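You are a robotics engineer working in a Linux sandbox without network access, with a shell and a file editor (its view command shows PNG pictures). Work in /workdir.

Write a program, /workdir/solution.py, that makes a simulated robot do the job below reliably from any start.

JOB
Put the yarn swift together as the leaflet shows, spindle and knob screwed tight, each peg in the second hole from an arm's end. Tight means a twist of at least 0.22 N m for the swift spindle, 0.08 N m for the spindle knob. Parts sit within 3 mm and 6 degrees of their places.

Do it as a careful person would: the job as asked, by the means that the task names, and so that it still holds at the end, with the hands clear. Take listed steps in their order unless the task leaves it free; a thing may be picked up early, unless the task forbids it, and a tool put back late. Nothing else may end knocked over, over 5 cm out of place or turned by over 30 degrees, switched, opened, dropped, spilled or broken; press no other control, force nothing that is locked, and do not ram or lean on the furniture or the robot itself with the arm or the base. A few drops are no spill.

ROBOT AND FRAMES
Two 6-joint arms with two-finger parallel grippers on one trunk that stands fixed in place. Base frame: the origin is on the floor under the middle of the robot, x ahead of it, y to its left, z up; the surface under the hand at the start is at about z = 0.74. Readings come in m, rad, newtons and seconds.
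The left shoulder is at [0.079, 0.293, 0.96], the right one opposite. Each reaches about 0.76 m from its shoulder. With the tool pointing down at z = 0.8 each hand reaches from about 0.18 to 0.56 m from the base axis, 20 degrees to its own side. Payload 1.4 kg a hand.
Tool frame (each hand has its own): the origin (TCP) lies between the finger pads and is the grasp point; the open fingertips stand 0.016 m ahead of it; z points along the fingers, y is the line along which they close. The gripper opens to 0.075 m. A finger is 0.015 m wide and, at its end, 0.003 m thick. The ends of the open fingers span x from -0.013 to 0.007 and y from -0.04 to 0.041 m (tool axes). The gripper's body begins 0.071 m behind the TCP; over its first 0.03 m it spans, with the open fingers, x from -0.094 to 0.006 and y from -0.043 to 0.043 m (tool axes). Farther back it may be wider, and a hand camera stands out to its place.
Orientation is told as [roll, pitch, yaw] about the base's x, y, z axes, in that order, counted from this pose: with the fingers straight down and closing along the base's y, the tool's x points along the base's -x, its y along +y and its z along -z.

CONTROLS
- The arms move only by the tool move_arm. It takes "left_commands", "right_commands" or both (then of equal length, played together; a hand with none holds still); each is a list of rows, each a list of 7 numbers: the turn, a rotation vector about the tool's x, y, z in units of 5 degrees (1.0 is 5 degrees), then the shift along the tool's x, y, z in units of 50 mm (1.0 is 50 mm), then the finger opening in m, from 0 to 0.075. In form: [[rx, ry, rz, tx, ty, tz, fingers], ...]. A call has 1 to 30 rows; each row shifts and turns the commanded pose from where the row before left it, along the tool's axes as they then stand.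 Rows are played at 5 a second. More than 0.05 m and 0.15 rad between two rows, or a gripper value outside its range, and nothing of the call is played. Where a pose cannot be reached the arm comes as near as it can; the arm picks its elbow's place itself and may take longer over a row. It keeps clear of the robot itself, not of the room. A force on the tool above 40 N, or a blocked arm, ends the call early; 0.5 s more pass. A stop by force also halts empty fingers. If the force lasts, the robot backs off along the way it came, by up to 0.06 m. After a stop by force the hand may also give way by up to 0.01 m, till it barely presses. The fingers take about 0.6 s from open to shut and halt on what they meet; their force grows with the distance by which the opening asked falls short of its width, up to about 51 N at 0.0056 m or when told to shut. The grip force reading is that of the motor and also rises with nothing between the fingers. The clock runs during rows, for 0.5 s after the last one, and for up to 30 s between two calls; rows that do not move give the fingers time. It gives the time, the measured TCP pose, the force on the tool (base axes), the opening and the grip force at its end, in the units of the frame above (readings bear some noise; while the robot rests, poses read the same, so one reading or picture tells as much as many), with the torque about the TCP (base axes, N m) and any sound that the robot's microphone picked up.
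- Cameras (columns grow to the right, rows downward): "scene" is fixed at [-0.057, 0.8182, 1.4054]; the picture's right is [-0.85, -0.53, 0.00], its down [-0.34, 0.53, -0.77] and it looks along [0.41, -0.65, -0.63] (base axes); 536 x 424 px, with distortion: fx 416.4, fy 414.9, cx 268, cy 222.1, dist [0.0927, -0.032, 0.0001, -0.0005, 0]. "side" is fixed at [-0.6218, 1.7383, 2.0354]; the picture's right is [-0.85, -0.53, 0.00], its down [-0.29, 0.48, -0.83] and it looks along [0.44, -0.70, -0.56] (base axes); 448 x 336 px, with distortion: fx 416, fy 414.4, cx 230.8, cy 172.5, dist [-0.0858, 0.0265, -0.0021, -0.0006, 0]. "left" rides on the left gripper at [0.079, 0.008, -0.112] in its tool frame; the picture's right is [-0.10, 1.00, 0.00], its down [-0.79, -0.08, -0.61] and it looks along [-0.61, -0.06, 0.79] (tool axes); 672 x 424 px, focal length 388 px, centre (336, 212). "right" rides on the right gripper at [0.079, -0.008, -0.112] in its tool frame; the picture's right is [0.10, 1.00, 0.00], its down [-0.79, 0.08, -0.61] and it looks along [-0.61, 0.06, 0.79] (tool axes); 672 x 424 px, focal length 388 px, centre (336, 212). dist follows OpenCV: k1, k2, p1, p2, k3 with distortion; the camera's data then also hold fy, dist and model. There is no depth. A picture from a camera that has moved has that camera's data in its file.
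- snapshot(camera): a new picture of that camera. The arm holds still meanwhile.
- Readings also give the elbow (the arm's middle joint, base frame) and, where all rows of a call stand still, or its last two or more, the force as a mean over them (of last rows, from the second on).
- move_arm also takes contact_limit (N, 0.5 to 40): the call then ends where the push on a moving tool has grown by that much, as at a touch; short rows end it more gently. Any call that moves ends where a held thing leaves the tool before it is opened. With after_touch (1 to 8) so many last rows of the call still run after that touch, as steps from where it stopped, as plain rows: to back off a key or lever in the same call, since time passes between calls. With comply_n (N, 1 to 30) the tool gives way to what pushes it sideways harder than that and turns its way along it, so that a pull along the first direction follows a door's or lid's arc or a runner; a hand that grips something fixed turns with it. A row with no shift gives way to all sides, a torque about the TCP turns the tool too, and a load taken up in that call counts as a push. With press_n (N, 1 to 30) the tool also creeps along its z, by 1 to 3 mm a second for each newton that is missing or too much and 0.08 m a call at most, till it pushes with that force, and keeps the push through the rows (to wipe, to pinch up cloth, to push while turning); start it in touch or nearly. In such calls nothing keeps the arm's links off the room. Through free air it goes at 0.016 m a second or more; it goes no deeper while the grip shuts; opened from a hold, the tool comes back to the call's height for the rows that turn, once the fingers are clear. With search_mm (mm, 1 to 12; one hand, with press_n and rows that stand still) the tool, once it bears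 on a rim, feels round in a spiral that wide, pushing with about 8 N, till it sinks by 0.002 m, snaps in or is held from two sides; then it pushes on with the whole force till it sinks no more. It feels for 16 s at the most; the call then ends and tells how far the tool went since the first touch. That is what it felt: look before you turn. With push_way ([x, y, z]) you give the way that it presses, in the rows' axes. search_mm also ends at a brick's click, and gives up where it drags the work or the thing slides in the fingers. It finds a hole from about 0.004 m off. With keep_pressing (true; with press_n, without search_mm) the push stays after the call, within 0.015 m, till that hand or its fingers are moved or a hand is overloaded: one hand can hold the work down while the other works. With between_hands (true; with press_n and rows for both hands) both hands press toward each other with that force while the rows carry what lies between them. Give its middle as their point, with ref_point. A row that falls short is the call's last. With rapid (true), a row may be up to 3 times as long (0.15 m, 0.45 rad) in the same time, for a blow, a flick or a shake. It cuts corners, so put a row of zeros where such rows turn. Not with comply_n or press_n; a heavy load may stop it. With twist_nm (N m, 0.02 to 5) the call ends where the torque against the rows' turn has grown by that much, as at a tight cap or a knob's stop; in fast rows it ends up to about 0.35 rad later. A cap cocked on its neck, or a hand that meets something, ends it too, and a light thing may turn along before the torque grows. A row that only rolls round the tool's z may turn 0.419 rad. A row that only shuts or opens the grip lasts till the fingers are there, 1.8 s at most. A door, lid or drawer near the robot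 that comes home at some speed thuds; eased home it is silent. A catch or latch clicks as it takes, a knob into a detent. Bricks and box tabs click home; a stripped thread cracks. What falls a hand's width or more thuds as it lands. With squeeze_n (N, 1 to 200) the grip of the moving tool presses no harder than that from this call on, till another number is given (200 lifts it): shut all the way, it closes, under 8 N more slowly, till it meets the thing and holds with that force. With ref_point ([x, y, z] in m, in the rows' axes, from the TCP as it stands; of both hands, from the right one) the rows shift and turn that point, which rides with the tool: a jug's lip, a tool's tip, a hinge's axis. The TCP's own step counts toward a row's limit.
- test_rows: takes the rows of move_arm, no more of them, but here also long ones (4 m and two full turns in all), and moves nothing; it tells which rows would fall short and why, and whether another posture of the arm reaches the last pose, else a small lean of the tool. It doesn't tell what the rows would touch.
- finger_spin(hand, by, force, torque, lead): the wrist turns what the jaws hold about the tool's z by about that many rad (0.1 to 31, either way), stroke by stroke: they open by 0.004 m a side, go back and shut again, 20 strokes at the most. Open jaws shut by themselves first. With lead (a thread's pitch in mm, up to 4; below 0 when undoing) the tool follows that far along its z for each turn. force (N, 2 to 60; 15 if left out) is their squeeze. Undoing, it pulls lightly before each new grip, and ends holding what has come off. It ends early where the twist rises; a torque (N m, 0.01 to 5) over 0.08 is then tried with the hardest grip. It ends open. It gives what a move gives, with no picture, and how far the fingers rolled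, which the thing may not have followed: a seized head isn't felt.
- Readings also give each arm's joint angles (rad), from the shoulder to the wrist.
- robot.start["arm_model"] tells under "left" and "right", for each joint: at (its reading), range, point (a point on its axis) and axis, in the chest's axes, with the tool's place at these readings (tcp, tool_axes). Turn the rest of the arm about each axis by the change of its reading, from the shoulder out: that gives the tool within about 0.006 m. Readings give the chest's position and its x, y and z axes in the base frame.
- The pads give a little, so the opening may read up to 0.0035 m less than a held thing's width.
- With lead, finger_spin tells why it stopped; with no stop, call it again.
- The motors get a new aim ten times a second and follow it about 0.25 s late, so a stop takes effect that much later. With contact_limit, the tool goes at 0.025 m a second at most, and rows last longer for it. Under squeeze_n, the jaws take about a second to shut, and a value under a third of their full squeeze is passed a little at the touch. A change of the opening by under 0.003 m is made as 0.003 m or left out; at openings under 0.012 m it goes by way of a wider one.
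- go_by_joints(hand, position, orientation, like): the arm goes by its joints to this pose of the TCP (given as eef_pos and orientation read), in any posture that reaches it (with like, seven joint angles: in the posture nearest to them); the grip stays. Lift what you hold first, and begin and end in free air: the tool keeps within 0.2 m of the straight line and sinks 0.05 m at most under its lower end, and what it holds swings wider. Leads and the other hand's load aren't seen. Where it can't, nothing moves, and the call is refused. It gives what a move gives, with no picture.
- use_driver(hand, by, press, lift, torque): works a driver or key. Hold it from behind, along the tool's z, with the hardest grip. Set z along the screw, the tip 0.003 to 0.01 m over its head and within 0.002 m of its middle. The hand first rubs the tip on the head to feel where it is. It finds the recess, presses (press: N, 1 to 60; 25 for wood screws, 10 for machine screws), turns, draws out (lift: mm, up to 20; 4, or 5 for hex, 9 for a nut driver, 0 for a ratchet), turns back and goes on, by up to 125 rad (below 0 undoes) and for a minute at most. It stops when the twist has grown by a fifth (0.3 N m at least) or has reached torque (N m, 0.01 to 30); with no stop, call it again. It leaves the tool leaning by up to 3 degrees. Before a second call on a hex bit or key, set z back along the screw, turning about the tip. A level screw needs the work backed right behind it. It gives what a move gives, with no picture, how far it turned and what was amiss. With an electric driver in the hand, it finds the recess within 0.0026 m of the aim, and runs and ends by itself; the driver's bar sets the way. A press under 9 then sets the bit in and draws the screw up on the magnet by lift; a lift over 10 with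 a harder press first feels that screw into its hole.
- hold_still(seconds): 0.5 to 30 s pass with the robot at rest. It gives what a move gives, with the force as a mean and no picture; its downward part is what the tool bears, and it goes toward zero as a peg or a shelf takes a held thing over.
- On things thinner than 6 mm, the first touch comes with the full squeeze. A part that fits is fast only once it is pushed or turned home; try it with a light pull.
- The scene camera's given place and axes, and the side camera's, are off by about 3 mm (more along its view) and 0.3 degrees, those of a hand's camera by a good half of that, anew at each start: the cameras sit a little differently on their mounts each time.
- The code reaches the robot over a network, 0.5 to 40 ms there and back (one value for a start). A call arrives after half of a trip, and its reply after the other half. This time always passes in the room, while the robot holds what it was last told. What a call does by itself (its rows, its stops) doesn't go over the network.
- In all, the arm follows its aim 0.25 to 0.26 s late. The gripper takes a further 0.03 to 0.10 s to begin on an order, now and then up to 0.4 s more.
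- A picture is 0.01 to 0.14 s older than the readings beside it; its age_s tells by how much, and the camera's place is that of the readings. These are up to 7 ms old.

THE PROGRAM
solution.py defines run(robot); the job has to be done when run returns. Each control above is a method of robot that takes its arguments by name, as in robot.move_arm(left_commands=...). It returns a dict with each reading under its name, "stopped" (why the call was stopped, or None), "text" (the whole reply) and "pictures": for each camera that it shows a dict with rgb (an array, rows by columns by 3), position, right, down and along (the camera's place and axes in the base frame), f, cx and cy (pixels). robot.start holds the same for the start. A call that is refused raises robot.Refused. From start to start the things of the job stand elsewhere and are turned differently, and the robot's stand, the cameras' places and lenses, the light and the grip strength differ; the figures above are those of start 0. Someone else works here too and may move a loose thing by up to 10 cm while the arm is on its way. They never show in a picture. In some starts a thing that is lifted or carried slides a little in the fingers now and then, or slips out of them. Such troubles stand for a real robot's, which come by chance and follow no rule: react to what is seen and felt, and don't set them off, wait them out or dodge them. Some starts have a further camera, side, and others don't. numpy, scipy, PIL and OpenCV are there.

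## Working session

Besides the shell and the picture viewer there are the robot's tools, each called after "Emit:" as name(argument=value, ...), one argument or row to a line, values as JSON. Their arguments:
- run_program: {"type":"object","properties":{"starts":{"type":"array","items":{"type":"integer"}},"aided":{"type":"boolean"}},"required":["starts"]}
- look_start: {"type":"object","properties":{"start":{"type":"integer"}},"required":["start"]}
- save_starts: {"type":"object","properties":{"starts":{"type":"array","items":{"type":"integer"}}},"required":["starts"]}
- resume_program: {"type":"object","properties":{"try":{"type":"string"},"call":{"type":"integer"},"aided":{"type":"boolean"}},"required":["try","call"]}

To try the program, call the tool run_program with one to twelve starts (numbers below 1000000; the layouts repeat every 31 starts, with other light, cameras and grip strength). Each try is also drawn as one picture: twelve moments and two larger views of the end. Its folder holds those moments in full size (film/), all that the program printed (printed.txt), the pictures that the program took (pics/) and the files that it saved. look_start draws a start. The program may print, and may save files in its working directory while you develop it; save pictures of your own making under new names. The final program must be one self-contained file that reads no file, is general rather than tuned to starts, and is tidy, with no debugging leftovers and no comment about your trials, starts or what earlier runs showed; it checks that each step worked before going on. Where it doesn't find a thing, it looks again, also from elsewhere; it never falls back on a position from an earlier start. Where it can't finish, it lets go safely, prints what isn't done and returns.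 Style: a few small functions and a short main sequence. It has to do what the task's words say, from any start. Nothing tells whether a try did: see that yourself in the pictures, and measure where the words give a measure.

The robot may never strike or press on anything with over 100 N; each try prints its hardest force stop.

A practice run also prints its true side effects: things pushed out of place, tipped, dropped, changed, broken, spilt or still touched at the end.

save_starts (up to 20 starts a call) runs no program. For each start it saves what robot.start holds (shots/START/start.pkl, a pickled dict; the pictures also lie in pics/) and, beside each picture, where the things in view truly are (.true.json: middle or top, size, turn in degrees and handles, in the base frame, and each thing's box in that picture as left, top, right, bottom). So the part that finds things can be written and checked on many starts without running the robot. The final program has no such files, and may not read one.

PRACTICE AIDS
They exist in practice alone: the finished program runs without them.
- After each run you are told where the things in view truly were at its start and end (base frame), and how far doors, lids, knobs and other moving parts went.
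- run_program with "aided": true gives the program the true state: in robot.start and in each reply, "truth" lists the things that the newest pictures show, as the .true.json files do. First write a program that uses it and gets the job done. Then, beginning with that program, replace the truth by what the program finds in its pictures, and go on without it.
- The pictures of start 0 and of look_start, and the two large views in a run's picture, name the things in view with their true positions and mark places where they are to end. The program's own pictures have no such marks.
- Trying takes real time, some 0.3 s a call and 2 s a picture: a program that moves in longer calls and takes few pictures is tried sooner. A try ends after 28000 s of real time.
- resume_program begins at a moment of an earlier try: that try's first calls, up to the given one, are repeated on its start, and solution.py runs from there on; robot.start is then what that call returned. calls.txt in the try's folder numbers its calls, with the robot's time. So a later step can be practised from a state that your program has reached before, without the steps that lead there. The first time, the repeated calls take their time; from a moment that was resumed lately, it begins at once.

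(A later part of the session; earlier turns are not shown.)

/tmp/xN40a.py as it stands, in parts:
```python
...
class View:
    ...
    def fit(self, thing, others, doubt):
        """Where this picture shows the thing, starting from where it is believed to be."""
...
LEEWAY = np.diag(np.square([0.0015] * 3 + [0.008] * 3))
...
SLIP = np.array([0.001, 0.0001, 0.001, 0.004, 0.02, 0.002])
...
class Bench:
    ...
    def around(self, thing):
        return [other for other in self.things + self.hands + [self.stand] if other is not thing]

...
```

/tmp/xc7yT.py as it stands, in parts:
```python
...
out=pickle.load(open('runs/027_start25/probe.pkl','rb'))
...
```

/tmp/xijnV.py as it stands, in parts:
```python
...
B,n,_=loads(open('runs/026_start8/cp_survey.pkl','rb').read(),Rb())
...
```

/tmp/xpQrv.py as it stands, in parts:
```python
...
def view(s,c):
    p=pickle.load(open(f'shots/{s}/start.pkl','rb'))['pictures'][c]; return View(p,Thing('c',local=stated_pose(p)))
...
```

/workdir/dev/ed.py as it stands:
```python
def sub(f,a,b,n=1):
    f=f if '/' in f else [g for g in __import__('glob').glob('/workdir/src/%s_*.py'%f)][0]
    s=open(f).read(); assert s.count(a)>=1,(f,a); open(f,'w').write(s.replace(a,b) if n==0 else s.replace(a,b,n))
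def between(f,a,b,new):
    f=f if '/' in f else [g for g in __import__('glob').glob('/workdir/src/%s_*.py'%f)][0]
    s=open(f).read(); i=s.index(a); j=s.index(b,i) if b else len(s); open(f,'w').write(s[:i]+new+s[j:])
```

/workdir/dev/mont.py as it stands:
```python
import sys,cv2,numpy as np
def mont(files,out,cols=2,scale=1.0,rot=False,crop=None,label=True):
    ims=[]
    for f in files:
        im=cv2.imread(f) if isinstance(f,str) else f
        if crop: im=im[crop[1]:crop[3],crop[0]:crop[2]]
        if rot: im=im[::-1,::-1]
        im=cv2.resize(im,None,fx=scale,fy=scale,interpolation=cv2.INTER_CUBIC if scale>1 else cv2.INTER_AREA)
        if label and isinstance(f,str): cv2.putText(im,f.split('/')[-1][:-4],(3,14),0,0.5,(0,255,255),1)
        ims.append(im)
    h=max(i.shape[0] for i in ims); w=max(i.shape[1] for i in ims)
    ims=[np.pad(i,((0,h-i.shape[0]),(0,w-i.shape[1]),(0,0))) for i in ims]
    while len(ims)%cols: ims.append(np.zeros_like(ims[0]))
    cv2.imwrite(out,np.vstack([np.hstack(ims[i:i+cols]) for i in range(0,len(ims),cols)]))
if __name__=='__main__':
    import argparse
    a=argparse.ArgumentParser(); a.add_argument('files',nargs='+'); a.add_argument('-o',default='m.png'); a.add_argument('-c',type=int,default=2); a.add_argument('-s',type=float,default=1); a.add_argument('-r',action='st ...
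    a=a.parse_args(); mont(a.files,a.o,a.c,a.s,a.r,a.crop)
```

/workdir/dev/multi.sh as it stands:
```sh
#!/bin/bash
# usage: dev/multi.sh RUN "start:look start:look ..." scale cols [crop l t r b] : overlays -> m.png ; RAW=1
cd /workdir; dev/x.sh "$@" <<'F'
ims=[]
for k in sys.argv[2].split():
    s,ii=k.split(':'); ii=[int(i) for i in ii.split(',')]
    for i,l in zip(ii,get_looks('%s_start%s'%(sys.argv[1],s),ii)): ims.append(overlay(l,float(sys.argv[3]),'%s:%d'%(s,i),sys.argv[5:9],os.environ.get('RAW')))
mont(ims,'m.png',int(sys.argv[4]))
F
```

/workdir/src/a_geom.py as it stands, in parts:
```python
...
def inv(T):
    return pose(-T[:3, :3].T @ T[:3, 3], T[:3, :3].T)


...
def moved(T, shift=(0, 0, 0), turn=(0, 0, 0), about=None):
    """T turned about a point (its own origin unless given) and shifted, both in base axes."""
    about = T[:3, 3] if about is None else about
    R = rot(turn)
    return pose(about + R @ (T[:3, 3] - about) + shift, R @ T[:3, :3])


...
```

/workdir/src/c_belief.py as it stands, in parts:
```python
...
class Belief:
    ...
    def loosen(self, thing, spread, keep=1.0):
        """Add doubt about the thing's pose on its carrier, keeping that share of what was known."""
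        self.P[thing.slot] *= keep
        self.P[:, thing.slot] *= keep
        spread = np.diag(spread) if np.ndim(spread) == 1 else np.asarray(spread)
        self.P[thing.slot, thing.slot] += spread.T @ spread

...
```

View /workdir/m.png

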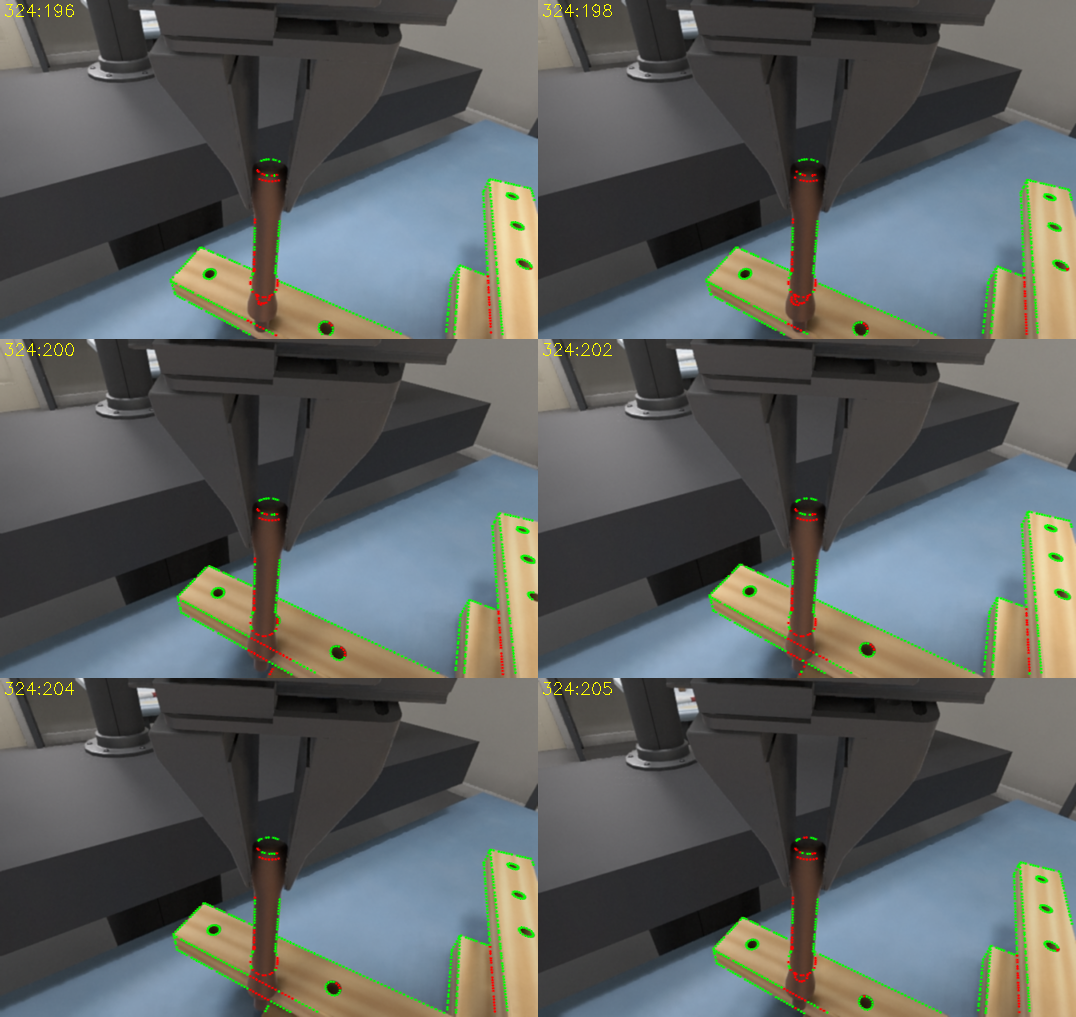

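```bash
cd /workdir && cat src/g_bench.py src/e_vision.py
```

```text
# ---------------------------------------------------------------- the bench: what is on it, and keeping track of that

class Kind(NamedTuple):
    """A kind of thing, and the patch of colour by which it is found."""
    shape: Shape
    colour: int
    patch: tuple  # its length and width
    rests: tuple  # the poses in which the thing may be, with the patch's middle over the origin


def flat(height):
    return pose(Z * (TABLE + height))


def on_side(height, shift=0.0):
    return pose((shift, 0, TABLE + height), rot(Y * np.pi / 2))


KINDS = {"leaflet": Kind(LEAFLET, WHITE, (0.02, 0.42), [pose((-0.01, 0, TABLE))]),
         "block": Kind(BLOCK, WOOD, (0.19, 0.11), [flat(0.015)]),
         "lower arm": Kind(ANY_ARM, WOOD, (0.4, 0.032), [flat(0.008)]),
         "upper arm": Kind(ANY_ARM, WOOD, (0.4, 0.032), [flat(0.008)]),
         "lower foot": Kind(ANY_FOOT, WOOD, (0.28, 0.044), [flat(0.012)]),
         "upper foot": Kind(ANY_FOOT, WOOD, (0.28, 0.044), [flat(0.012)]),
         "knob": Kind(KNOB, RED, (0.028, 0.028), [flat(0.0115)]),
         "ring": Kind(RING, WHITE, (0.024, 0.024), [flat(0.005)]),
         "spindle": Kind(SPINDLE, BROWN, (0.03, 0.03), [flat(0.055), on_side(0.017, 0.009)]),
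         "peg": Kind(PEG, BROWN, (0.09, 0.012), [on_side(0.0078)])}
TURNS_TO_TRY = {"peg": (0, np.pi), "block": (0, np.pi), "lower foot": (0, np.pi / 2)}
PEG_HOLES = [pose((x, y, 0.05)) for x in (0.015, 0.07) for y in (-0.028, 0.028)]

# How things tend to move on their carriers: on the table, in the fingers, on their seats, and the arms on the ring.
SLIDE = np.array([0.001, 0.001, 0.0001, 0.001, 0.001, 0.01])
SLIP = np.array([0.001, 0.0001, 0.001, 0.004, 0.02, 0.002])
RATTLE = np.array([0.0002, 0.0002, 0.0005, 0.004, 0.004, 0.002])
SPIN = np.array([0.0001, 0.0001, 0.0002, 0.006, 0.006, 0.02])
ROCK = np.array([0, 0, 0, 0.02, 0.02, 0])


def play(thing):
    if thing.carrier is None:
        return SLIDE * [1, 1, 1, 1, 1, 4 if lies(thing) else 1]
    return SLIP if isinstance(thing.carrier, Hand) else SPIN if thing.name == "lower arm" else RATTLE


def is_bar(thing):
    return thing.shape.radius > 0.12


def lies(thing):
    return abs(thing.T[2, 2]) < 0.6


def patches(plan, size):
    """The likeliest few places and yaws of a patch of that size, in a plan that is 1 on its colour and -1 on the table."""
    yaws = np.arange(-18, 18) * np.pi / 36 if size[0] != size[1] else [0]
    span = np.arange(-(n := int(max(size) / 2 / STEP) + 9), n + 1) * STEP
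    x, y = np.meshgrid(span, span, indexing="ij")
    scores = []
    for c, s in zip(np.cos(yaws), np.sin(yaws)):
        beyond = np.maximum(np.abs(c * x + s * y) - size[0] / 2, np.abs(c * y - s * x) - size[1] / 2)
        inside, around = (cv2.filter2D(plan, -1, part / part.sum(), borderType=cv2.BORDER_CONSTANT)
                          for part in (beyond < 0, np.abs(beyond - 0.018) < 0.007))
        scores.append((inside > 0.35) * (inside - around))
    best, which = np.max(scores, 0), np.argmax(scores, 0)
    for _ in range(3):
        cell = np.unravel_index(best.argmax(), best.shape)
        if best[cell] > 0.6:
            yield pose((*PLAN[cell], 0), rot(Z * yaws[which[cell]]))
        best[np.linalg.norm(PLAN - PLAN[cell], axis=2) < 0.02 + max(size) / 4] = 0


def levelled(T, rest):
    """The pose nearest to T in which a thing rests like that."""
    axis = 2 if abs(rest[2, 2]) < 0.6 else 0
    return pose((*T[:2, 3], rest[2, 3]), rot(Z * heading(T[:3, axis])) @ rest[:3, :3])


class Bench:
    """The hands, the things on the table, and what the cameras have told about them."""

    def __init__(self, robot):
        self.robot, self.belief, self.view = robot, Belief(), None
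        self.hands = [Hand(robot, side, self.belief) for side in ("left", "right")]
        self.parts = {name: self.belief.enter(Thing(name, kind.shape), SLIDE) for name, kind in KINDS.items() if name != "peg"}
        self.pegs = [self.belief.enter(Thing("peg", PEG, hole, self.parts["block"]), 3 * RATTLE) for hole in PEG_HOLES]
        self.stand, self.lost = Thing("stand", STAND), list(self.parts.values())
        self.table, self.site, self.missed = np.zeros(PLAN.shape[:2], np.uint8), None, None
        self.scene = Thing("camera", local=stated_pose(robot.start["pictures"]["scene"]))
        self.belief.enter(self.scene, [0.004] * 3 + [0.005] * 3)
        for hand in self.hands:
            view = View(robot.start["pictures"][hand.name], hand.camera)
            self.sight(view, Thing("fingers", finger_outline(hand.sign), carrier=hand), [])

    @property
    def things(self):
        """All things whose place is known."""
        return [thing for thing in [*self.parts.values(), *self.pegs] if thing.chain[-1] not in self.lost]

    def around(self, thing):
        return [other for other in self.things + self.hands + [self.stand] if other is not thing]

    def forget(self, thing):
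        self.belief.hand_over(thing, None)
        self.lost += [thing] * (thing not in self.lost)

    def shake(self, thing, size):
        """The thing, or whatever it stands on, may have moved."""
        for link in thing.chain:
            if link.name in KINDS:
                self.belief.loosen(link, play(link) * size)

    def sight(self, view, thing, others):
        """Fit the thing to the picture. True if it is seen, False if it is not where it should be, None if hidden."""
        found = view.fit(thing, others, 2 * self.belief.doubt(thing, view.camera) + LEEWAY)
        if found is None:
            return None
        if found.quality < 0.8:
            known = self.belief.P.copy()
            self.shake(thing, 3)
            again = view.fit(thing, others, 2 * self.belief.doubt(thing, view.camera) + LEEWAY)
            found, self.belief.P = again if again and again.quality > found.quality + 0.1 else found, known
        for size in (0.5, 1, 2, 4, 0) if found.quality > 0.55 + min(12 * norm(found.T[:3, 3] - thing.p), 0.25) else ():
            if self.belief.surprise(thing, view.camera, found.T, found.information) < 12:
                self.belief.observe(thing, view.camera, found.T, found.information)
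                return True
            self.belief.loosen(view.camera.carrier, WOBBLE * min(size, 1))
            self.shake(thing, size)
        return False

    def align(self, view):
        """While an arm's error is still large, lay the edges of all things together on its picture."""
        middle = Thing("middle", local=pose(apply(view.camera.T, 0.35 * Z)))
        for _ in range(2):
            doubt, edges = self.belief.doubt(middle, view.camera), []
            for thing in self.things:
                edges.append(view.edges(thing, self.around(thing)))
                edges[-1][0][:, :3] = apply(thing.T, edges[-1][0][:, :3]) - middle.p
            if np.trace(doubt[:3, :3]) > 0.012 ** 2 and sum(len(rows) for rows, _, _ in edges) > 80:
                step = view.search(middle, [np.concatenate(part) for part in zip(*edges)], doubt)
                self.belief.observe(middle, view.camera, moved(middle.T, step[:3], step[3:]), 4 * np.linalg.inv(doubt))

    def follow(self, view, arm):
        """The mounted arms spin freely: try this one at every turn."""
        lower = self.parts["lower arm"]
        start, best = lower.local, (0.75, None)
        for turn in np.arange(-7, 8) * (0.11 if self.parts["upper arm"].carrier is lower else 0.21):
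            lower.local = moved(start, turn=Z * turn)
            doubt = 2 * self.belief.doubt(arm, view.camera) + LEEWAY + np.diag([0] * 5 + [0.003])
            found = view.fit(arm, self.around(arm), doubt)
            if found and found.count > 60 and found.quality > best[0]:
                best = (found.quality, moved(lower.local, turn=Z * gap(arm.T, found.T)[5]))
        lower.local = start if best[1] is None else best[1]
        self.belief.loosen(lower, SPIN)

    def look(self, hand):
        """Take a picture with this hand, and fit all known things to it."""
        self.view = view = hand.picture()
        lower, seen = self.parts["lower arm"], {}
        if hand.held:
            self.belief.loosen(hand.held, SLIP * 0.3)
        if lower.carrier is self.parts["spindle"]:
            self.belief.loosen(lower, SPIN * 0.5)
        if not hand.aligned:
            self.align(view)
        shown = {thing: len(view.edges(thing, [hand])[0]) for thing in self.things if thing.name != "leaflet"}
        for again in (False, True):
            for thing in sorted(shown, key=shown.get, reverse=True):
                if shown[thing] and seen.get(thing, False) is False:
                    if again and shown[thing] > 100 and is_bar(thing) and self.parts["spindle"] in thing.chain:
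                        self.follow(view, thing)
                    seen[thing] = self.sight(view, thing, self.around(thing))
        hand.aligned |= sum(map(bool, seen.values())) > 1
        return seen

    def candidates(self, view, colours, thing):
        """Poses at which the picture has the thing's colour and no known thing accounts for it; each with its rest."""
        kind = KINDS[thing.name]
        image = colours[..., kind.colour] - colours[..., BLUE]
        for other in self.things:
            for _, corners in other.shape.hulls if KINDS[other.name].colour == kind.colour else ():
                pixels = view.project(apply(other.T, corners)).clip(-999, 1999).astype(np.int32)
                cv2.fillConvexPoly(image, cv2.convexHull(pixels), 0)
        if thing.name == "peg" and not lies(thing):
            yield thing.T, pose(Z * thing.p[2])
        for rest in kind.rests:
            turns = TURNS_TO_TRY.get(thing.name, [0] if rest[2, 2] > 0.6 else np.arange(12) * np.pi / 6)
            for place, turn in itertools.product(patches(view.from_above(image, rest[2, 3]), kind.patch), turns):
                yield place @ pose(R=rot(Z * turn)) @ rest, rest

    def find(self, view, thing):
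        """Search the whole picture for a lost thing. The pegs tell which way round their block is."""
        colours, last, best = view.colours(), thing.local, (0.7, None)
        self.table |= view.from_above(colours[..., BLUE], TABLE) > 0.9
        riders = [other for other in [*self.parts.values(), *self.pegs] if thing in other.chain[1:]]
        for thing.local, rest in self.candidates(view, colours, thing):
            spread = np.array([0.007, 0.007, 0.001] + ([0.15] * 3 if lies(thing) else [0.005, 0.005, 0.04]))
            level = np.diag([0, 0, 1, 1, 1, 0])
            doubt = level @ self.belief.doubt(Thing("place", local=thing.T), view.camera) @ level + np.diag(spread ** 2)
            found = view.fit(thing, self.around(thing) + riders, doubt)
            if found and found.count > 20 and found.quality > 0.7 and eigh(found.information[:2, :2])[0][0] > 0.005 ** -2:
                score = found.quality
                if riders and thing.name == "block":
                    pegs = [apply(found.T @ peg.local, Z * z) for peg in riders for z in (-0.02, 0, 0.02)]
                    score += sample(colours[..., BROWN], view.project(np.array(pegs))).mean()
                elif riders:
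                    score += abs(found.T[:3, 0] @ last[:3, 0]) / 2
                best = max(best, (score, found, rest, spread), key=lambda entry: entry[0])
        thing.local = last
        if best[1]:
            _, found, rest, spread = best
            self.belief.put(thing, levelled(found.T, rest), spread * [10, 10, 0.3, 1, 1, 5])
            self.belief.observe(thing, view.camera, found.T, found.information)
            self.lost.remove(thing)

    def search(self):
        """Search the last picture for whatever is lost."""
        for thing in list(self.lost):
            self.find(self.view, thing)

    def on_table(self, poses, points):
        """For each pose, whether all these points are over what was seen of the table's top."""
        top = cv2.morphologyEx(np.pad(self.table, 30), cv2.MORPH_CLOSE, np.ones((45, 45), np.uint8))[30:-30, 30:-30]
        cells = np.round((spread_out(poses, points)[..., :2] - PLAN[0, 0]) / STEP).astype(int).clip(0, np.array(top.shape) - 1)
        return top[cells[..., 0], cells[..., 1]].all(1)

# ---------------------------------------------------------------- pictures

BLUE, WOOD, BROWN, RED, WHITE = range(5)
STEP = 0.004
PLAN = np.dstack(np.meshgrid(np.arange(0.1, 0.86, STEP), np.arange(-0.5, 0.86, STEP), indexing="ij"))


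def sample(image, pixels):
    pixels = np.asarray(pixels, np.float32)
    flat = pixels.reshape(-1, 2)
    flat = np.resize(flat, (len(flat) // 1000 + 1, 1000, 2))
    values = cv2.remap(image, flat, None, cv2.INTER_LINEAR, borderMode=cv2.BORDER_REPLICATE)
    return values.reshape((-1,) + image.shape[2:])[:pixels[..., 0].size].reshape(pixels.shape[:-1] + image.shape[2:])


def warmth(rgb):
    """Above zero for wood, below it for the blue table."""
    return (rgb[..., 0] - rgb[..., 2]) / (rgb[..., 0] + rgb[..., 2] + 12)


def ramp(values, low, high):
    return np.clip((values - low) / (high - low), 0, 1).astype(np.float32)


def stated_pose(picture):
    axes = np.column_stack([picture[k] for k in ("right", "down", "along")])
    return pose(picture["position"], Rotation.from_matrix(axes).as_matrix())


class View:
    """A picture, freed of distortion, with its camera (x right, y down, z along)."""

    def __init__(self, picture, camera):
        self.camera = camera
        self.f = np.array([picture["f"], picture.get("fy", picture["f"])])
        self.centre = np.array([picture["cx"], picture["cy"]]) - 0.5
        rgb = np.asarray(picture["rgb"], np.float32)
        if "dist" in picture:
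            K = np.array([[self.f[0], 0, self.centre[0]], [0, self.f[1], self.centre[1]], [0, 0, 1]])
            rgb = cv2.undistort(rgb, K, np.asarray(picture["dist"], float))
        self.rgb = cv2.GaussianBlur(rgb, (0, 0), 0.7)
        self.soft = cv2.GaussianBlur(rgb, (0, 0), 1.6)
        self.size = np.array(rgb.shape[1::-1])

    def project(self, points):
        local = apply(inv(self.camera.T), points)
        return local[..., :2] / np.maximum(local[..., 2:], 1e-3) * self.f + self.centre

    def shows(self, pixels, rim=4):
        return ((pixels > rim) & (pixels < self.size - 1 - rim)).all(-1)

    def colours(self):
        """How much each pixel looks like table, light wood, dark wood, red and white, judged against the table's blue."""
        logs, blue = np.log(self.rgb + 4), warmth(self.rgb) < -0.08
        r, g, b = np.moveaxis(logs - (np.median(logs[blue], 0) if blue.any() else 5), 2, 0)
        warm, red = ramp(r - b, 0.4, 0.6), ramp(r - g, 0.7, 0.95)
        table = ramp(r - b, 0.18, 0.08) * ramp(g, -0.9, -0.6)
        light, dark = warm * (1 - red) * ramp(g, -0.6, -0.3), warm * (1 - red) * ramp(g, -0.15, -0.4)
        white = ramp(r - b, 0.08, 0.16) * (1 - warm) * ramp(r, 0.1, 0.25)
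        return np.dstack([table, light, dark, red, white])

    def from_above(self, image, z):
        """The image laid on the level plane at that height, cell by cell."""
        pixels = self.project(np.dstack([PLAN, np.full(PLAN.shape[:2], z)]))
        return sample(image, pixels) * self.shows(pixels)

    def hidden(self, points, thing, margin):
        """Which of the points lie behind the thing, grown by a margin."""
        back = inv(thing.T)
        eye = apply(back, self.camera.p)
        rays = apply(back, points) - eye
        behind = np.zeros(len(points), bool)
        near = np.flatnonzero(np.linalg.norm(np.cross(unit(rays), eye), axis=1) < thing.shape.radius + 0.003)
        for planes, _ in thing.shape.hulls if len(near) else []:
            rate = rays[near] @ planes[:, :3].T
            cut = (margin - planes[:, :3] @ eye - planes[:, 3]) / np.where(np.abs(rate) < 1e-12, 1e-12, rate)
            enter, leave = np.where(rate < 0, cut, 0).max(1), np.where(rate >= 0, cut, 1).min(1)
            behind[near] |= (enter > 0) & (enter < np.minimum(leave, 1 - (8 * margin + 0.001 if margin > 0 else 0)))
        return behind

    def edges(self, thing, others, spacing=4.0):
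        """The edges of the thing that this picture should show: their rows, outward normals, and which are outline."""
        rows, T = thing.shape.edges, thing.T
        sight = unit(apply(inv(T), self.camera.p) - rows[:, :3])
        facing = np.c_[(sight * rows[:, 6:9]).sum(1), (sight * rows[:, 9:12]).sum(1)]
        hole = rows[:, 12] == HOLE
        outline = ((facing[:, 0] > 0) != (facing[:, 1] > 0)) & ~hole
        keep = outline | ((rows[:, 12] == SHARP) & (facing.min(1) > 0.1)) | (hole & (facing[:, 0] > 0.3))
        rows, outline, hole, sight = rows[keep], outline[keep], hole[keep], sight[keep]
        corner = rows[:, 6:9] + rows[:, 9:12]
        rim = unit(np.cross(sight, rows[:, 3:6]))
        rim = np.where(outline[:, None], rim * np.sign((rim * corner).sum(1, keepdims=True)), unit(corner))
        corners = apply(T, rows[:, :3])
        rows[:, :3] += rows[:, 14:15] * (rim - corner)
        points = apply(T, rows[:, :3])
        pixels = self.project(points)
        along = self.project(points + rows[:, 3:6] @ T[:3, :3].T * rows[:, 13:14]) - pixels
        normals = unit(along) @ [[0, 1], [-1, 0]]
        outward = np.where(hole[:, None], rows[:, 9:12], corner) @ T[:3, :3].T
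        normals *= np.where(((self.project(points + outward * 1e-3) - pixels) * normals).sum(1) < 0, -1, 1)[:, None]
        shown = self.shows(pixels)
        run = np.cumsum(np.linalg.norm(along, axis=1) * shown * np.where(hole, 2, 1)) // spacing
        keep = np.flatnonzero(shown & (np.diff(run, prepend=-1) > 0))
        for other in [thing] + others:
            if len(keep):
                keep = keep[~self.hidden(corners[keep], other, -0.0003 if other is thing else other.shape.margin)]
        return rows[keep], normals[keep], outline[keep]

    def probe(self, pixels, normals, outline, holes, reach):
        """How far along its normal each model edge is from the likeliest edge in the picture, and how strong that is."""
        steps = np.arange(-reach - 3, reach + 4)
        line = pixels[:, None] + normals[:, None] * steps[:, None]
        side = (normals @ [[0, 1], [-1, 0]])[:, None] * np.where(holes, 0.5, 1.3)[:, None, None]
        rgb = sum(sample(self.rgb, line + side * k) for k in (-1, 0, 1)) / 3
        slope = (rgb[:, 4:-2] - rgb[:, 2:-4]) / 2
        to_table = np.clip((warmth(rgb[:, :-6]) - warmth(rgb[:, 6:])) / 0.2, 0, 1)
        strength = np.sqrt((slope ** 2).mean(2))
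        bluer = np.maximum(slope[..., 2] - slope[..., 0], 0)
        strength = np.where(outline[:, None], 0.5 * strength + to_table * bluer, strength)
        strength = np.where(holes[:, None], np.maximum(slope[..., :2].mean(2), 0), strength)
        middle = strength[:, 1:-1]
        peaks = np.where((middle >= strength[:, :-2]) & (middle > strength[:, 2:]), middle, 0)
        best = (np.minimum(peaks, 40) * np.exp(-1.2 * (steps[4:-4] / reach) ** 2)).argmax(1)
        i = np.arange(len(best))
        low, top, high = strength[i, best], strength[i, best + 1], strength[i, best + 2]
        offset = steps[4:-4][best] + np.clip(0.5 * (high - low) / np.maximum(2 * top - low - high, 1e-6), -0.5, 0.5)
        return offset, np.clip((peaks[i, best] * np.sqrt(100 / np.clip(rgb.mean((1, 2)), 30, 100)) - 2) / 8, 0, 1)

    def flow(self, thing, rows):
        """The pixels of these edge points, and how they move as the thing shifts and turns."""
        points = apply(thing.T, rows[:, :3])
        pixels = self.project(points)
        shift = np.stack([(self.project(points + axis * 1e-5) - pixels) / 1e-5 for axis in np.eye(3)], 2)
        return pixels, np.concatenate([shift, np.cross((points - thing.p)[:, None], shift)], 2)

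    def search(self, thing, edges, doubt):
        """The step, within the doubt, that lays the thing's edges best on those of the picture."""
        rows, normals, outline = edges
        pixels, flow = self.flow(thing, rows)
        root = np.linalg.cholesky(doubt + 1e-12 * np.eye(6))
        J = np.einsum("pi,pik->pk", normals, flow) @ root
        worth = np.sqrt(np.einsum("pi,ij,pj->p", J, np.linalg.inv(J.T @ J + 50 * np.eye(6)), J))
        picked = np.searchsorted(np.cumsum(worth) / worth.sum(), (np.arange(120) + 0.5) / 120)
        pixels, flow, normals, outline, holes = (part[picked] for part in (pixels, flow, normals, outline, rows[:, 12] == HOLE))
        _, sizes, ways = np.linalg.svd((flow @ root).reshape(-1, 6) / np.sqrt(len(picked)), full_matrices=False)
        counts = np.round(np.minimum(3 * sizes[:4] / 2.5, [14, 12, 5, 2])).astype(int)
        if counts[0] < 2:
            return np.zeros(6)
        grid = np.array(list(itertools.product(*[np.linspace(-3, 3, 2 * n + 1) if n > 1 else [0] for n in counts])))
        grid = grid[np.linalg.norm(grid, axis=1) < 3.3]
        steps = grid @ ways[:4] @ root.T
        places = pixels + np.einsum("pik,sk->spi", flow, steps)
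        inside, outside = sample(self.soft, places - 2.5 * normals), sample(self.soft, places + 2.5 * normals)
        contrast = np.where(holes, (outside - inside).mean(2), np.abs(inside - outside).mean(2))
        score = 0.6 * np.clip(contrast / 40, 0, 1) + outline * np.clip((warmth(inside) - warmth(outside)) / 0.25, 0, 1)
        return steps[(score.mean(1) - 0.01 * (grid ** 2).sum(1)).argmax()]

    def fit(self, thing, others, doubt):
        """Where this picture shows the thing, starting from where it is believed to be."""
        trial = Thing(thing.name, thing.shape, thing.T)
        edges = self.edges(trial, others)
        if len(edges[0]) < 12:
            return None
        total = self.search(trial, edges, doubt)
        range_error = np.r_[thing.p - self.camera.p, 0, 0, 0] * 0.0007 / thing.shape.radius
        model_error = MODEL_ERROR + np.outer(range_error, range_error)
        for reach in (8, 6, 4, 3, 3):
            trial.local = moved(thing.T, total[:3], total[3:])
            rows, normals, outline = self.edges(trial, others)
            if len(rows) < 12:
                return None
            pixels, flow = self.flow(trial, rows)
            coarse = np.hypot(1, rows[:, 15:] * self.f[0] / norm(trial.p - self.camera.p) / 1.2)
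            J = np.einsum("pi,pik->pk", normals / coarse, flow)
            offset, weight = self.probe(pixels, normals * coarse, outline, rows[:, 12] == HOLE, reach)
            step = np.zeros(6)
            for scale in np.array([0.6, 0.4, 0.25, 0.2]) * reach:
                w = weight / (1 + ((offset - J @ step) / scale) ** 2) ** 2 / 1.5 ** 2
                information = J.T @ (J * w[:, None])
                cap = np.linalg.inv(np.eye(6) + information @ model_error)
                pull = cap @ (J.T @ (w * offset) + information @ total)
                information = cap @ information
                step = doubt @ np.linalg.solve(np.eye(6) + information @ doubt, pull) - total
            total = total + step
        met = (np.abs(offset - J @ step) < 1.5) & (weight > 0.25)
        known = 4 * np.linalg.inv(doubt + LEEWAY)
        weakest = eigh(J[met].T @ J[met] + known, J.T @ J + known, eigvals_only=True)[0]
        share = np.average(met, weights=1 + 2 * (outline | (rows[:, 12] == HOLE)))
        return Sighting(moved(thing.T, total[:3], total[3:]), information, share, weakest, len(met))


class Sighting(NamedTuple):
    """A fitted pose, with the share of the edges that were met: in all, and in the least supported direction."""
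    T: np.ndarray
    information: np.ndarray
    met: float
    weakest: float
    count: int

    @property
    def quality(self):
        return self.met + 0.5 * min(self.weakest, 0.6) - 0.3


MODEL_ERROR = np.diag(np.square([0.00015] * 3 + [0.001] * 3))
LEEWAY = np.diag(np.square([0.0015] * 3 + [0.008] * 3))
```

```bash
cd /workdir && awk 'NR>=724 && NR<=1015' runs/034_start324/log.txt | grep ' look ' | cut -c1-110 | head -90; cat dev/x.sh; grep -n 'def ' dev/dv.py dev/*.py | grep -i 'get_looks\|overlay\|loads\|dumps' 
```

```text
 look 136 right Uarm(0,1,1|0.4) Lfoot(-1,-1,-1|0.4) Larm peg block peg Ufoot peg peg
 look 137 right Uarm peg peg Lfoot block peg Ufoot peg Larm
 look 138 right Uarm peg Lfoot block peg Ufoot peg peg Larm
 look 139 right Larm Ufoot block Lfoot Uarm(0,0,-0|1.0) peg peg spindle. ring.
 look 140 right Larm Ufoot block Lfoot Uarm(0,0,-0|0.8) peg peg spindle. ring.
 look 141 right Larm(-0,1,-0|1.3) Ufoot(-0,-1,-0|0.2) block Lfoot Uarm(0,-0,-0|3.3) peg peg spindle. ring.
 look 142 right Larm(1,1,1|0.4) Ufoot block Lfoot Uarm(1,-0,0|3.2) peg peg spindle. ring. peg.
 look 143 right Larm(-1,2,-1|1.1) Ufoot block Lfoot Uarm(1,-0,-0|3.8) peg peg spindle. ring.
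 look 144 right Larm Ufoot block Lfoot Uarm(1,-1,1|5.4) peg peg spindle. ring. peg. peg.
 look 145 right Larm(0,1,-1|1.1) Ufoot block Lfoot Uarm(1,-0,0|2.6) peg peg spindle. ring.
 look 146 right Larm(0,-0,-0|0.7) Ufoot block Lfoot Uarm(1,0,0|4.5) peg peg spindle. ring.
 look 147 right Larm(-1,-0,1|1.4) Ufoot Lfoot block Uarm(0,1,-0|1.7) peg! peg spindle ring. peg!
 look 148 right Larm(-1,0,0|1.4) Ufoot Lfoot block Uarm(1,0,0|1.3) peg! peg spindle ring. peg!
 look 149 right Larm(0,0,0|1.4) Ufoot Lfoot Uarm(5,-1,1|5.0) block peg peg(-5,-0,-1|6.3) spindle. ring. peg. k
 look 150 right Larm(-3,1,-2|2.1) Ufoot(-1,-1,0|0.3) Lfoot block Uarm(1,-1,1|5.9) peg peg spindle ring.
 look 151 right Larm(1,-0,1|0.8) Ufoot Uarm! Lfoot block(1,-0,1|0.1) peg peg spindle. ring. knob peg. peg. Uar
 look 152 right Larm(-1,1,-1|1.2) Ufoot(-1,-1,-0|0.2) block(-1,0,-1|0.1) Lfoot Uarm(1,-1,0|6.1) peg spindle. p
 look 153 right Larm(1,1,0|0.4) Ufoot block Lfoot Uarm(1,-1,0|1.8) peg(-1,-0,1|0.4) spindle. peg ring. knob
 look 154 right Larm(-0,1,-1|0.3) Ufoot block Lfoot Uarm(1,-0,0|4.8) peg! peg spindle. ring. knob. peg!
 look 155 right Larm(-1,0,2|3.0) Ufoot Lfoot! block Uarm(1,0,0|2.1) peg! peg spindle. ring. Lfoot! peg!
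 look 156 right Larm(-0,-2,-0|5.0) Ufoot Lfoot Uarm(0,0,0|0.8) block peg! peg spindle. ring. knob. peg!
 look 157 right Larm(1,1,0|2.9) Ufoot(-1,1,1|0.7) Lfoot Uarm! block peg! peg spindle. ring. knob peg. Uarm! pe
 look 158 right Larm(-1,1,-1|3.1) Ufoot(1,-2,0|0.6) Lfoot block Uarm! peg! peg spindle. ring. peg. knob. peg. 
 look 159 right Larm(1,1,0|0.2) Ufoot Lfoot block Uarm(1,-1,1|4.7) peg! peg spindle. ring. peg peg knob peg!
 look 160 right Larm(-1,2,-1|0.7) Ufoot Lfoot block Uarm(1,-0,0|5.3) peg! peg spindle. ring. peg. peg. knob. p
 look 161 right Larm(1,1,1|0.4) Ufoot Lfoot Uarm! block peg! peg spindle. ring. peg peg knob(-1,0,-2|1.1) Uarm
 look 162 right Larm(1,-0,-0|0.9) Ufoot(0,-1,0|0.4) Lfoot block Uarm(1,-1,1|6.0) peg! peg spindle. ring. knob.
 look 163 right Larm(1,1,1|0.5) Ufoot Lfoot block Uarm(1,-1,0|1.5) peg! peg spindle. ring. knob peg. peg. peg!
 look 164 right Larm(-2,2,-1|0.5) Ufoot(-1,-0,-0|0.3) Lfoot block(-1,1,-1|0.1) Uarm(1,-1,0|4.5) peg! peg spind
 look 165 right Larm Ufoot Lfoot block Uarm(1,-1,0|1.5) peg! peg spindle. ring. knob peg. peg. peg!
 look 166 right Larm(-1,1,-0|0.5) Ufoot Lfoot block Uarm(1,-1,0|4.4) peg! peg spindle. ring. knob. peg. peg!
 look 167 right Larm Ufoot Lfoot block Uarm(1,-1,0|1.5) peg! peg spindle. ring. knob peg. peg. peg!
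 look 168 right Larm(-1,1,-0|0.6) Ufoot Lfoot block Uarm(1,-0,-0|4.1) peg! peg spindle. ring. knob. peg. peg!
 look 169 right Larm(1,0,0|0.6) Ufoot Lfoot block Uarm(1,-0,0|1.5) peg! peg spindle. ring. knob peg. peg. peg!
 look 170 right Larm(-1,0,-1|0.5) Ufoot Lfoot block Uarm(1,-0,0|4.5) peg! peg spindle. ring. knob. peg!
 look 171 right Larm Ufoot Lfoot block Uarm! peg! peg spindle. ring. knob peg. peg. Uarm! peg!
 look 172 right Larm(-0,0,0|0.7) Ufoot block Lfoot Uarm(1,-1,0|4.9) peg! peg spindle. ring. knob. peg!
 look 173 right Larm Ufoot block Lfoot! Uarm(1,-1,-0|1.4) peg! peg spindle. ring. knob. peg. peg. Lfoot! peg!
 look 174 right Larm(-4,0,0|1.4) Uarm(-1,-1,-1|3.4) peg! Ufoot(2,0,-1|0.9) Lfoot. peg!
 look 175 right Uarm(-1,-1,-1|0.5) Larm(-1,1,-1|0.9) peg! Ufoot Lfoot. peg!
 look 176 right Uarm(-1,1,0|4.5) Larm(1,-0,1|0.4) peg! Ufoot Lfoot. peg!
 look 177 right Uarm Larm peg! Ufoot Lfoot. peg!
 look 178 right Uarm(-1,0,1|2.6) Larm peg! Ufoot Lfoot. peg!
 look 179 right Uarm(-0,1,1|1.7) Larm(1,0,1|0.4) peg! Ufoot Lfoot. peg!
 look 180 right Uarm(0,-3,-2|3.8) Larm peg! Ufoot Lfoot. peg!
 look 181 right Larm Uarm(-0,-1,0|1.1) peg! Ufoot Lfoot. peg!
 look 182 right Uarm(-2,2,0|4.4) Larm peg! Ufoot Lfoot. peg!
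 look 183 right Uarm(-1,-1,-0|1.5) Larm peg! Ufoot Lfoot. peg!
 look 184 right Uarm(0,0,-0|4.0) Larm(1,-0,0|0.3) peg! Ufoot Lfoot. peg!
 look 185 right Uarm(-1,-1,0|1.4) Larm peg! Ufoot Lfoot. peg!
 look 186 right Uarm(-1,0,-0|4.0) Larm peg! Ufoot Lfoot. peg!
 look 187 right Uarm(-1,-0,0|1.5) Larm peg! Ufoot Lfoot. peg!
 look 188 right Uarm(-0,-0,-1|4.1) Larm peg! Ufoot Lfoot. peg!
 look 189 right Uarm(-1,-0,0|1.3) Larm peg! Ufoot Lfoot. peg!
 look 190 right Uarm(-2,2,1|4.3) Larm peg! Ufoot Lfoot. peg!
 look 191 right Uarm(-0,-1,-0|1.4) Larm peg! Ufoot Lfoot. peg!
 look 192 right Uarm(-1,0,-0|4.2) Larm peg! Ufoot Lfoot. peg!
 look 193 right Uarm(-1,-0,0|1.4) Larm peg! Ufoot Lfoot. peg!
 look 194 right Uarm(-0,1,-0|4.2) Larm peg! Ufoot Lfoot. peg!
 look 195 right Uarm(-0,-1,0|1.4) Larm peg! Ufoot Lfoot. peg!
 look 196 right Uarm(-0,1,-0|4.2) Larm peg! Ufoot Lfoot. peg!
 look 197 right Uarm(-1,-1,0|1.3) Larm peg! Ufoot Lfoot. peg!
 look 198 right Uarm(-0,0,-0|4.3) Larm peg! Ufoot Lfoot. peg!
 look 199 right Uarm(-0,-1,-0|1.4) Larm peg! Ufoot Lfoot. peg!
 look 200 right Uarm(-0,0,-1|1.1) Larm(0,0,0|0.7) peg! Ufoot Lfoot. peg!
 look 201 right Uarm(-0,-0,0|1.1) Larm peg! Ufoot Lfoot. peg!
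 look 202 right Uarm(-1,-0,-0|1.4) Larm(0,0,-0|0.7) peg! Ufoot Lfoot. peg!
 look 203 right Uarm(0,-1,-1|1.1) Larm peg! Ufoot Lfoot. peg!
 look 204 right Uarm(-1,1,0|1.1) Larm peg! Ufoot Lfoot. peg!
 look 205 right Uarm(0,-1,-0|1.1) Larm peg! Ufoot Lfoot. peg!
 look 206 right Uarm(0,0,1|0.9) Larm(-0,-1,-0|0.6) Lfoot Ufoot peg! spindle. ring. knob peg!
 look 207 right Uarm Larm Lfoot Ufoot peg! spindle. ring. knob peg!
 look 208 right Uarm(0,-0,0|3.0) Lfoot Larm Ufoot spindle. peg! ring. knob peg!
 look 209 right Uarm(0,0,1|1.0) Larm Lfoot Ufoot spindle(-0,-0,-0|0.9) peg! ring. knob peg!
 look 210 right Uarm(1,-0,0|0.9) Larm Lfoot Ufoot peg(-3,-7,-1|11.1) spindle ring. knob
 look 211 right Uarm(0,-0,0|3.6) Larm Ufoot Lfoot peg spindle ring. knob
 look 212 right Larm(0,1,1|0.8) Uarm(-0,0,0|1.0) Lfoot Ufoot peg spindle ring. knob
 look 213 right Uarm(-0,0,-0|3.4) Larm Ufoot Lfoot peg spindle ring. knob
 look 214 right Larm(0,1,1|0.7) Uarm Lfoot! Ufoot peg spindle ring. knob Lfoot!
 look 215 right Uarm(1,-1,-0|4.6) Larm Ufoot Lfoot peg spindle ring. knob
 look 216 right Larm(1,1,1|0.5) Uarm(0,0,-0|0.8) Lfoot Ufoot peg spindle ring. knob
 look 217 right Uarm(-1,1,-0|2.5) Larm Ufoot Lfoot peg spindle ring. knob
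 look 218 right Uarm(0,1,0|2.0) Larm Ufoot Lfoot! peg spindle ring. knob Lfoot
 look 219 right Larm Uarm Lfoot Ufoot spindle peg(-1,0,1|1.0) ring. knob
#!/bin/bash
# usage: dev/x.sh <<'E' ... E : runs a snippet after all sources + helpers
cd /workdir; f=$(mktemp /tmp/xXXXX.py); cat src/[a-y]_*.py dev/dv.py - > $f; OMP_NUM_THREADS=1 OPENBLAS_NUM_THREADS=1 python3 $f "$@"
dev/dv.py:42:def dumps(o):
dev/dv.py:44:def loads(b,robot=None):
dev/dv.py:54:def get_looks(run,idx):
dev/dv.py:60:def overlay(l,sc,label='',crop=None,raw=False):
dev/dv.py:42:def dumps(o):
dev/dv.py:44:def loads(b,robot=None):
dev/dv.py:54:def get_looks(run,idx):
dev/dv.py:60:def overlay(l,sc,label='',crop=None,raw=False):
```

```bash
cd /workdir && cat > /tmp/held.py <<'E'
import re,glob,sys
short=lambda n:n.replace('lower ','L').replace('upper ','U')
for f in sorted(glob.glob('runs/0[2-3]*_start*/log.txt')):
    name=None; out=[]
    for l in open(f):
        m=re.match(r'>> fit (.*?) (left|right) ',l)
        if m:
            if name and miss: out.append((name,n,miss))
            name=short(m[1]); n=0; miss=[]
        elif name and l.startswith(' look'):
            w=l.split(); n+=1
            if w.count(name+'!')>=2: miss.append(int(w[1]))
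        elif name and (' left off' in l or l.startswith('TROUBLE')):
            if miss: out.append((name,n,miss))
            name=None
    for o in out: print(f[5:-8],o[0],len(o[2]),'/',o[1],o[2][:8])
E
python3 /tmp/held.py | tail -60; ls runs/*/looks.pkl | wc -l; sed -n 40,75p dev/dv.py; df -h /workdir | tail -1
```

```text
026_start112 spindle 1 / 6 [43]
026_start20 Larm 1 / 9 [70]
026_start29 Ufoot 3 / 11 [22, 23, 24]
026_start30 peg 1 / 10 [142]
034_start310 Larm 1 / 8 [76]
034_start312 peg 1 / 6 [147]
034_start312 peg 1 / 30 [200]
034_start324 peg 22 / 35 [147, 148, 154, 155, 156, 157, 158, 159]
034_start324 peg 32 / 32 [174, 175, 176, 177, 178, 179, 180, 181]
034_start324 peg 4 / 14 [206, 207, 208, 209]
034_start326 peg 9 / 14 [128, 129, 130, 131, 132, 133, 134, 135]
149
            for k,v in globals().items():
                if v is o and (k.isupper() or isinstance(o,type) and o.__module__==Shape.__module__): return k
def dumps(o):
    f=io.BytesIO(); _P(f).dump(o); return f.getvalue()
def loads(b,robot=None):
    u=pickle.Unpickler(io.BytesIO(b)); u.persistent_load=lambda k: robot if k=='robot' else gripper(k[1]) if isinstance(k,tuple) else globals()[k]; return u.load()
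def load_looks(run):
    L=[];f=open(sorted(glob.glob('/workdir/runs/%s*'%run))[0]+'/looks.pkl','rb')
    while True:
        try: L.append(pickle.load(f))
        except EOFError: return L
def scene_of(l):
    v=View(dict(l['pic'],rgb=cv2.imdecode(l['pic']['png'],1)),Thing('c',local=l['cam']))
    return v,[Thing(n,shape_of(n),T) for n,T in l['things'] if shape_of(n)]+[Thing('h',gripper(round(o*500)*2),T) for T,o in l['hands']]
def get_looks(run,idx):
    f=open(sorted(glob.glob('/workdir/runs/%s'%run)+glob.glob('/workdir/runs/%s_*'%run))[0]+'/looks.pkl','rb'); out={}
    for i in range(max(idx)+1):
        l=pickle.load(f)
        if i in idx: out[i]=l
    return [out[i] for i in idx]
def overlay(l,sc,label='',crop=None,raw=False):
    v,th=scene_of(l)
    if raw: v.rgb=cv2.imdecode(l['pic']['png'],1); th=[]
    im=draw(v,th,sc,float(os.environ.get('GAMMA',0.85)))[::-1,::-1]
    if crop: a,b,c,d=[int(int(x)*sc) for x in crop]; im=im[b:d,a:c]
    im=np.ascontiguousarray(im); cv2.putText(im,label,(3,16),0,0.55,(0,255,255),1); return im
class _R:
    _is_robot=True
def replay(l,verbose=True):
    """re-run Bench.look on a recorded state"""
    B=loads(l['state'],_R()); h=B.hands[l['side']=='right']
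    h.picture=lambda: View(dict(l['pic'],rgb=cv2.imdecode(l['pic']['png'],1)),h.camera)
    return B,h
/dev/vda        252G   35G   47G  43% /
```

```bash
cd /workdir && dev/multi.sh 034 "324:146,147,154,160,206,210 326:127,128,135 312:147,200 310:76" 0.9 4 200 130 470 424
```

```text
(no output)
```

View /workdir/m.png

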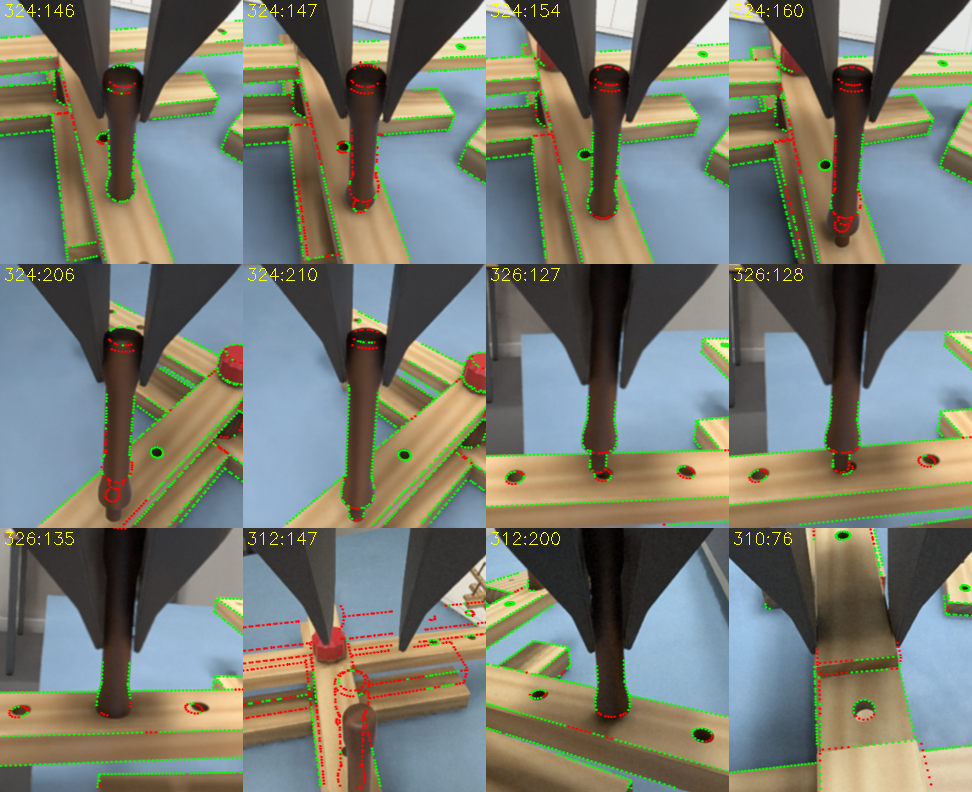

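```bash
cd /workdir && PYTHONPATH=dev python3 - <<'E'
from ed import *
sub('g','''    def look(self, hand):
''','''    def regain(self, view, thing):
        """A held thing may have pivoted between the pads: try it at every such turn."""
        start, best = thing.local, (0.85, thing.local)
        for turn in np.arange(-5, 6) * 0.09:
            thing.local = moved(start, turn=Y * turn, about=0.005 * Z)
            found = view.fit(thing, self.around(thing), 2 * LEEWAY + self.slip(thing))
            if found and found.count > 25:
                best = max(best, (found.quality, inv(thing.carrier.T) @ found.T), key=lambda option: option[0])
        thing.local = best[1]
        self.belief.loosen(thing, 2 * SLIP * (best[1] is not start))

    def look(self, hand):
''')
E
cat src/c_belief.py; sed -n 1,95p src/a_geom.py | grep -n -A8 'def moved\|def gap'
```

```text
# ---------------------------------------------------------------- where things are believed to be

class Thing:
    """Something with a pose. It stands in the room, or it rides on a carrier: a hand or another part."""

    def __init__(self, name, shape=None, local=np.eye(4), carrier=None):
        self.name, self.shape, self.local, self.carrier = name, shape, local, carrier
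        self.slot = None

    @property
    def T(self):
        return self.carrier.T @ self.local if self.carrier else self.local

    @property
    def p(self):
        return self.T[:3, 3]

    @property
    def chain(self):
        """The thing, its carrier, and so on."""
        return [self] + (self.carrier.chain if self.carrier else [])

    def nudge(self, step):
        self.local = moved(self.local, step[:3], step[3:])

    def own_slope(self):
        return both(self.carrier.T if self.carrier else np.eye(3))


ROOM = Thing("room")


def both(T):
    """T's axes, for a shift and a turn together."""
    return np.kron(np.eye(2), T[:3, :3])


def lever(arm):
    """Carries a small shift and turn over to a point at that arm."""
    return np.block([[np.eye(3), np.cross(arm, np.eye(3))], [np.zeros((3, 3)), np.eye(3)]])


class Belief:
    """One Kalman filter for the errors of the arms, the cameras and the parts."""

    def __init__(self):
        self.P, self.members = np.zeros((0, 0)), []

    def enter(self, thing, spread):
        thing.slot = slice(len(self.P), len(self.P) + len(spread))
        self.P = block_diag(self.P, np.diag(np.square(spread)))
        self.members.append(thing)
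        return thing

    def slope(self, thing, other=None):
        """How the thing's pose, as seen from the other, follows the estimated numbers."""
        H = lever(thing.p - thing.carrier.p) @ self.slope(thing.carrier) if thing.carrier else np.zeros((6, len(self.P)))
        if thing.slot:
            H[:, thing.slot] += thing.own_slope()
        return H - lever(thing.p - other.p) @ self.slope(other) if other else H

    def doubt(self, thing, other):
        G = self.slope(thing, other)
        return G @ self.P @ G.T

    def loosen(self, thing, spread, keep=1.0):
        """Add doubt about the thing's pose on its carrier, keeping that share of what was known."""
        self.P[thing.slot] *= keep
        self.P[:, thing.slot] *= keep
        spread = np.diag(spread) if np.ndim(spread) == 1 else np.asarray(spread)
        self.P[thing.slot, thing.slot] += spread.T @ spread

    def put(self, thing, local, spread, carrier=None):
        thing.local, thing.carrier = local, carrier
        self.loosen(thing, spread, keep=0.0)

    def hand_over(self, thing, carrier):
        """From now on the thing rides on this carrier, or on none."""
        base, F = carrier or ROOM, np.eye(len(self.P))
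        F[thing.slot] = both(base.T).T @ self.slope(thing, base)
        self.P = F @ self.P @ F.T
        thing.local, thing.carrier = inv(base.T) @ thing.T, carrier

    def surprise(self, thing, other, T, information):
        """How unlikely it is that the thing is found at T: the square of that many standard deviations."""
        step = gap(thing.T, T)
        return step @ np.linalg.solve(np.eye(6) + information @ self.doubt(thing, other), information @ step)

    def observe(self, thing, other, T, information):
        """Take in that the thing is at T, as seen from the other."""
        S = self.doubt(thing, other)
        step = S @ np.linalg.solve(np.eye(6) + information @ S, information @ gap(thing.T, T))
        wanted = inv(other.T) @ moved(thing.T, step[:3], step[3:])
        for _ in range(3):
            G = self.slope(thing, other)
            S = G @ self.P @ G.T + 1e-10 * np.eye(6)
            step = self.P @ G.T @ np.linalg.solve(S, gap(thing.T, other.T @ wanted))
            for member in self.members:
                member.nudge(step[member.slot])
        self.P -= self.P @ G.T @ np.linalg.solve(np.eye(6) + information @ S, information) @ G @ self.P
        self.P = (self.P + self.P.T) / 2

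    def pin(self, thing, other, local, spread):
        """Take in that the thing has this pose on the other, within a spread along the other's axes."""
        self.observe(thing, other, other.T @ local, both(other.T) @ np.diag(1 / np.square(spread)) @ both(other.T).T)

58:def moved(T, shift=(0, 0, 0), turn=(0, 0, 0), about=None):
59-    """T turned about a point (its own origin unless given) and shifted, both in base axes."""
60-    about = T[:3, 3] if about is None else about
61-    R = rot(turn)
62-    return pose(about + R @ (T[:3, 3] - about) + shift, R @ T[:3, :3])
63-
64-
65-def raised(T, height):
66-    return pose(T[:3, 3] + Z * height, T[:3, :3])
--
69:def gap(A, B):
70-    """The shift and turn that take pose A to pose B."""
71-    return np.r_[B[:3, 3] - A[:3, 3], rotvec(B[:3, :3] @ A[:3, :3].T)]
72-
73-
74-def between(A, B, share):
75-    d = gap(A, B) * share
76-    return moved(A, d[:3], d[3:])
77-
```

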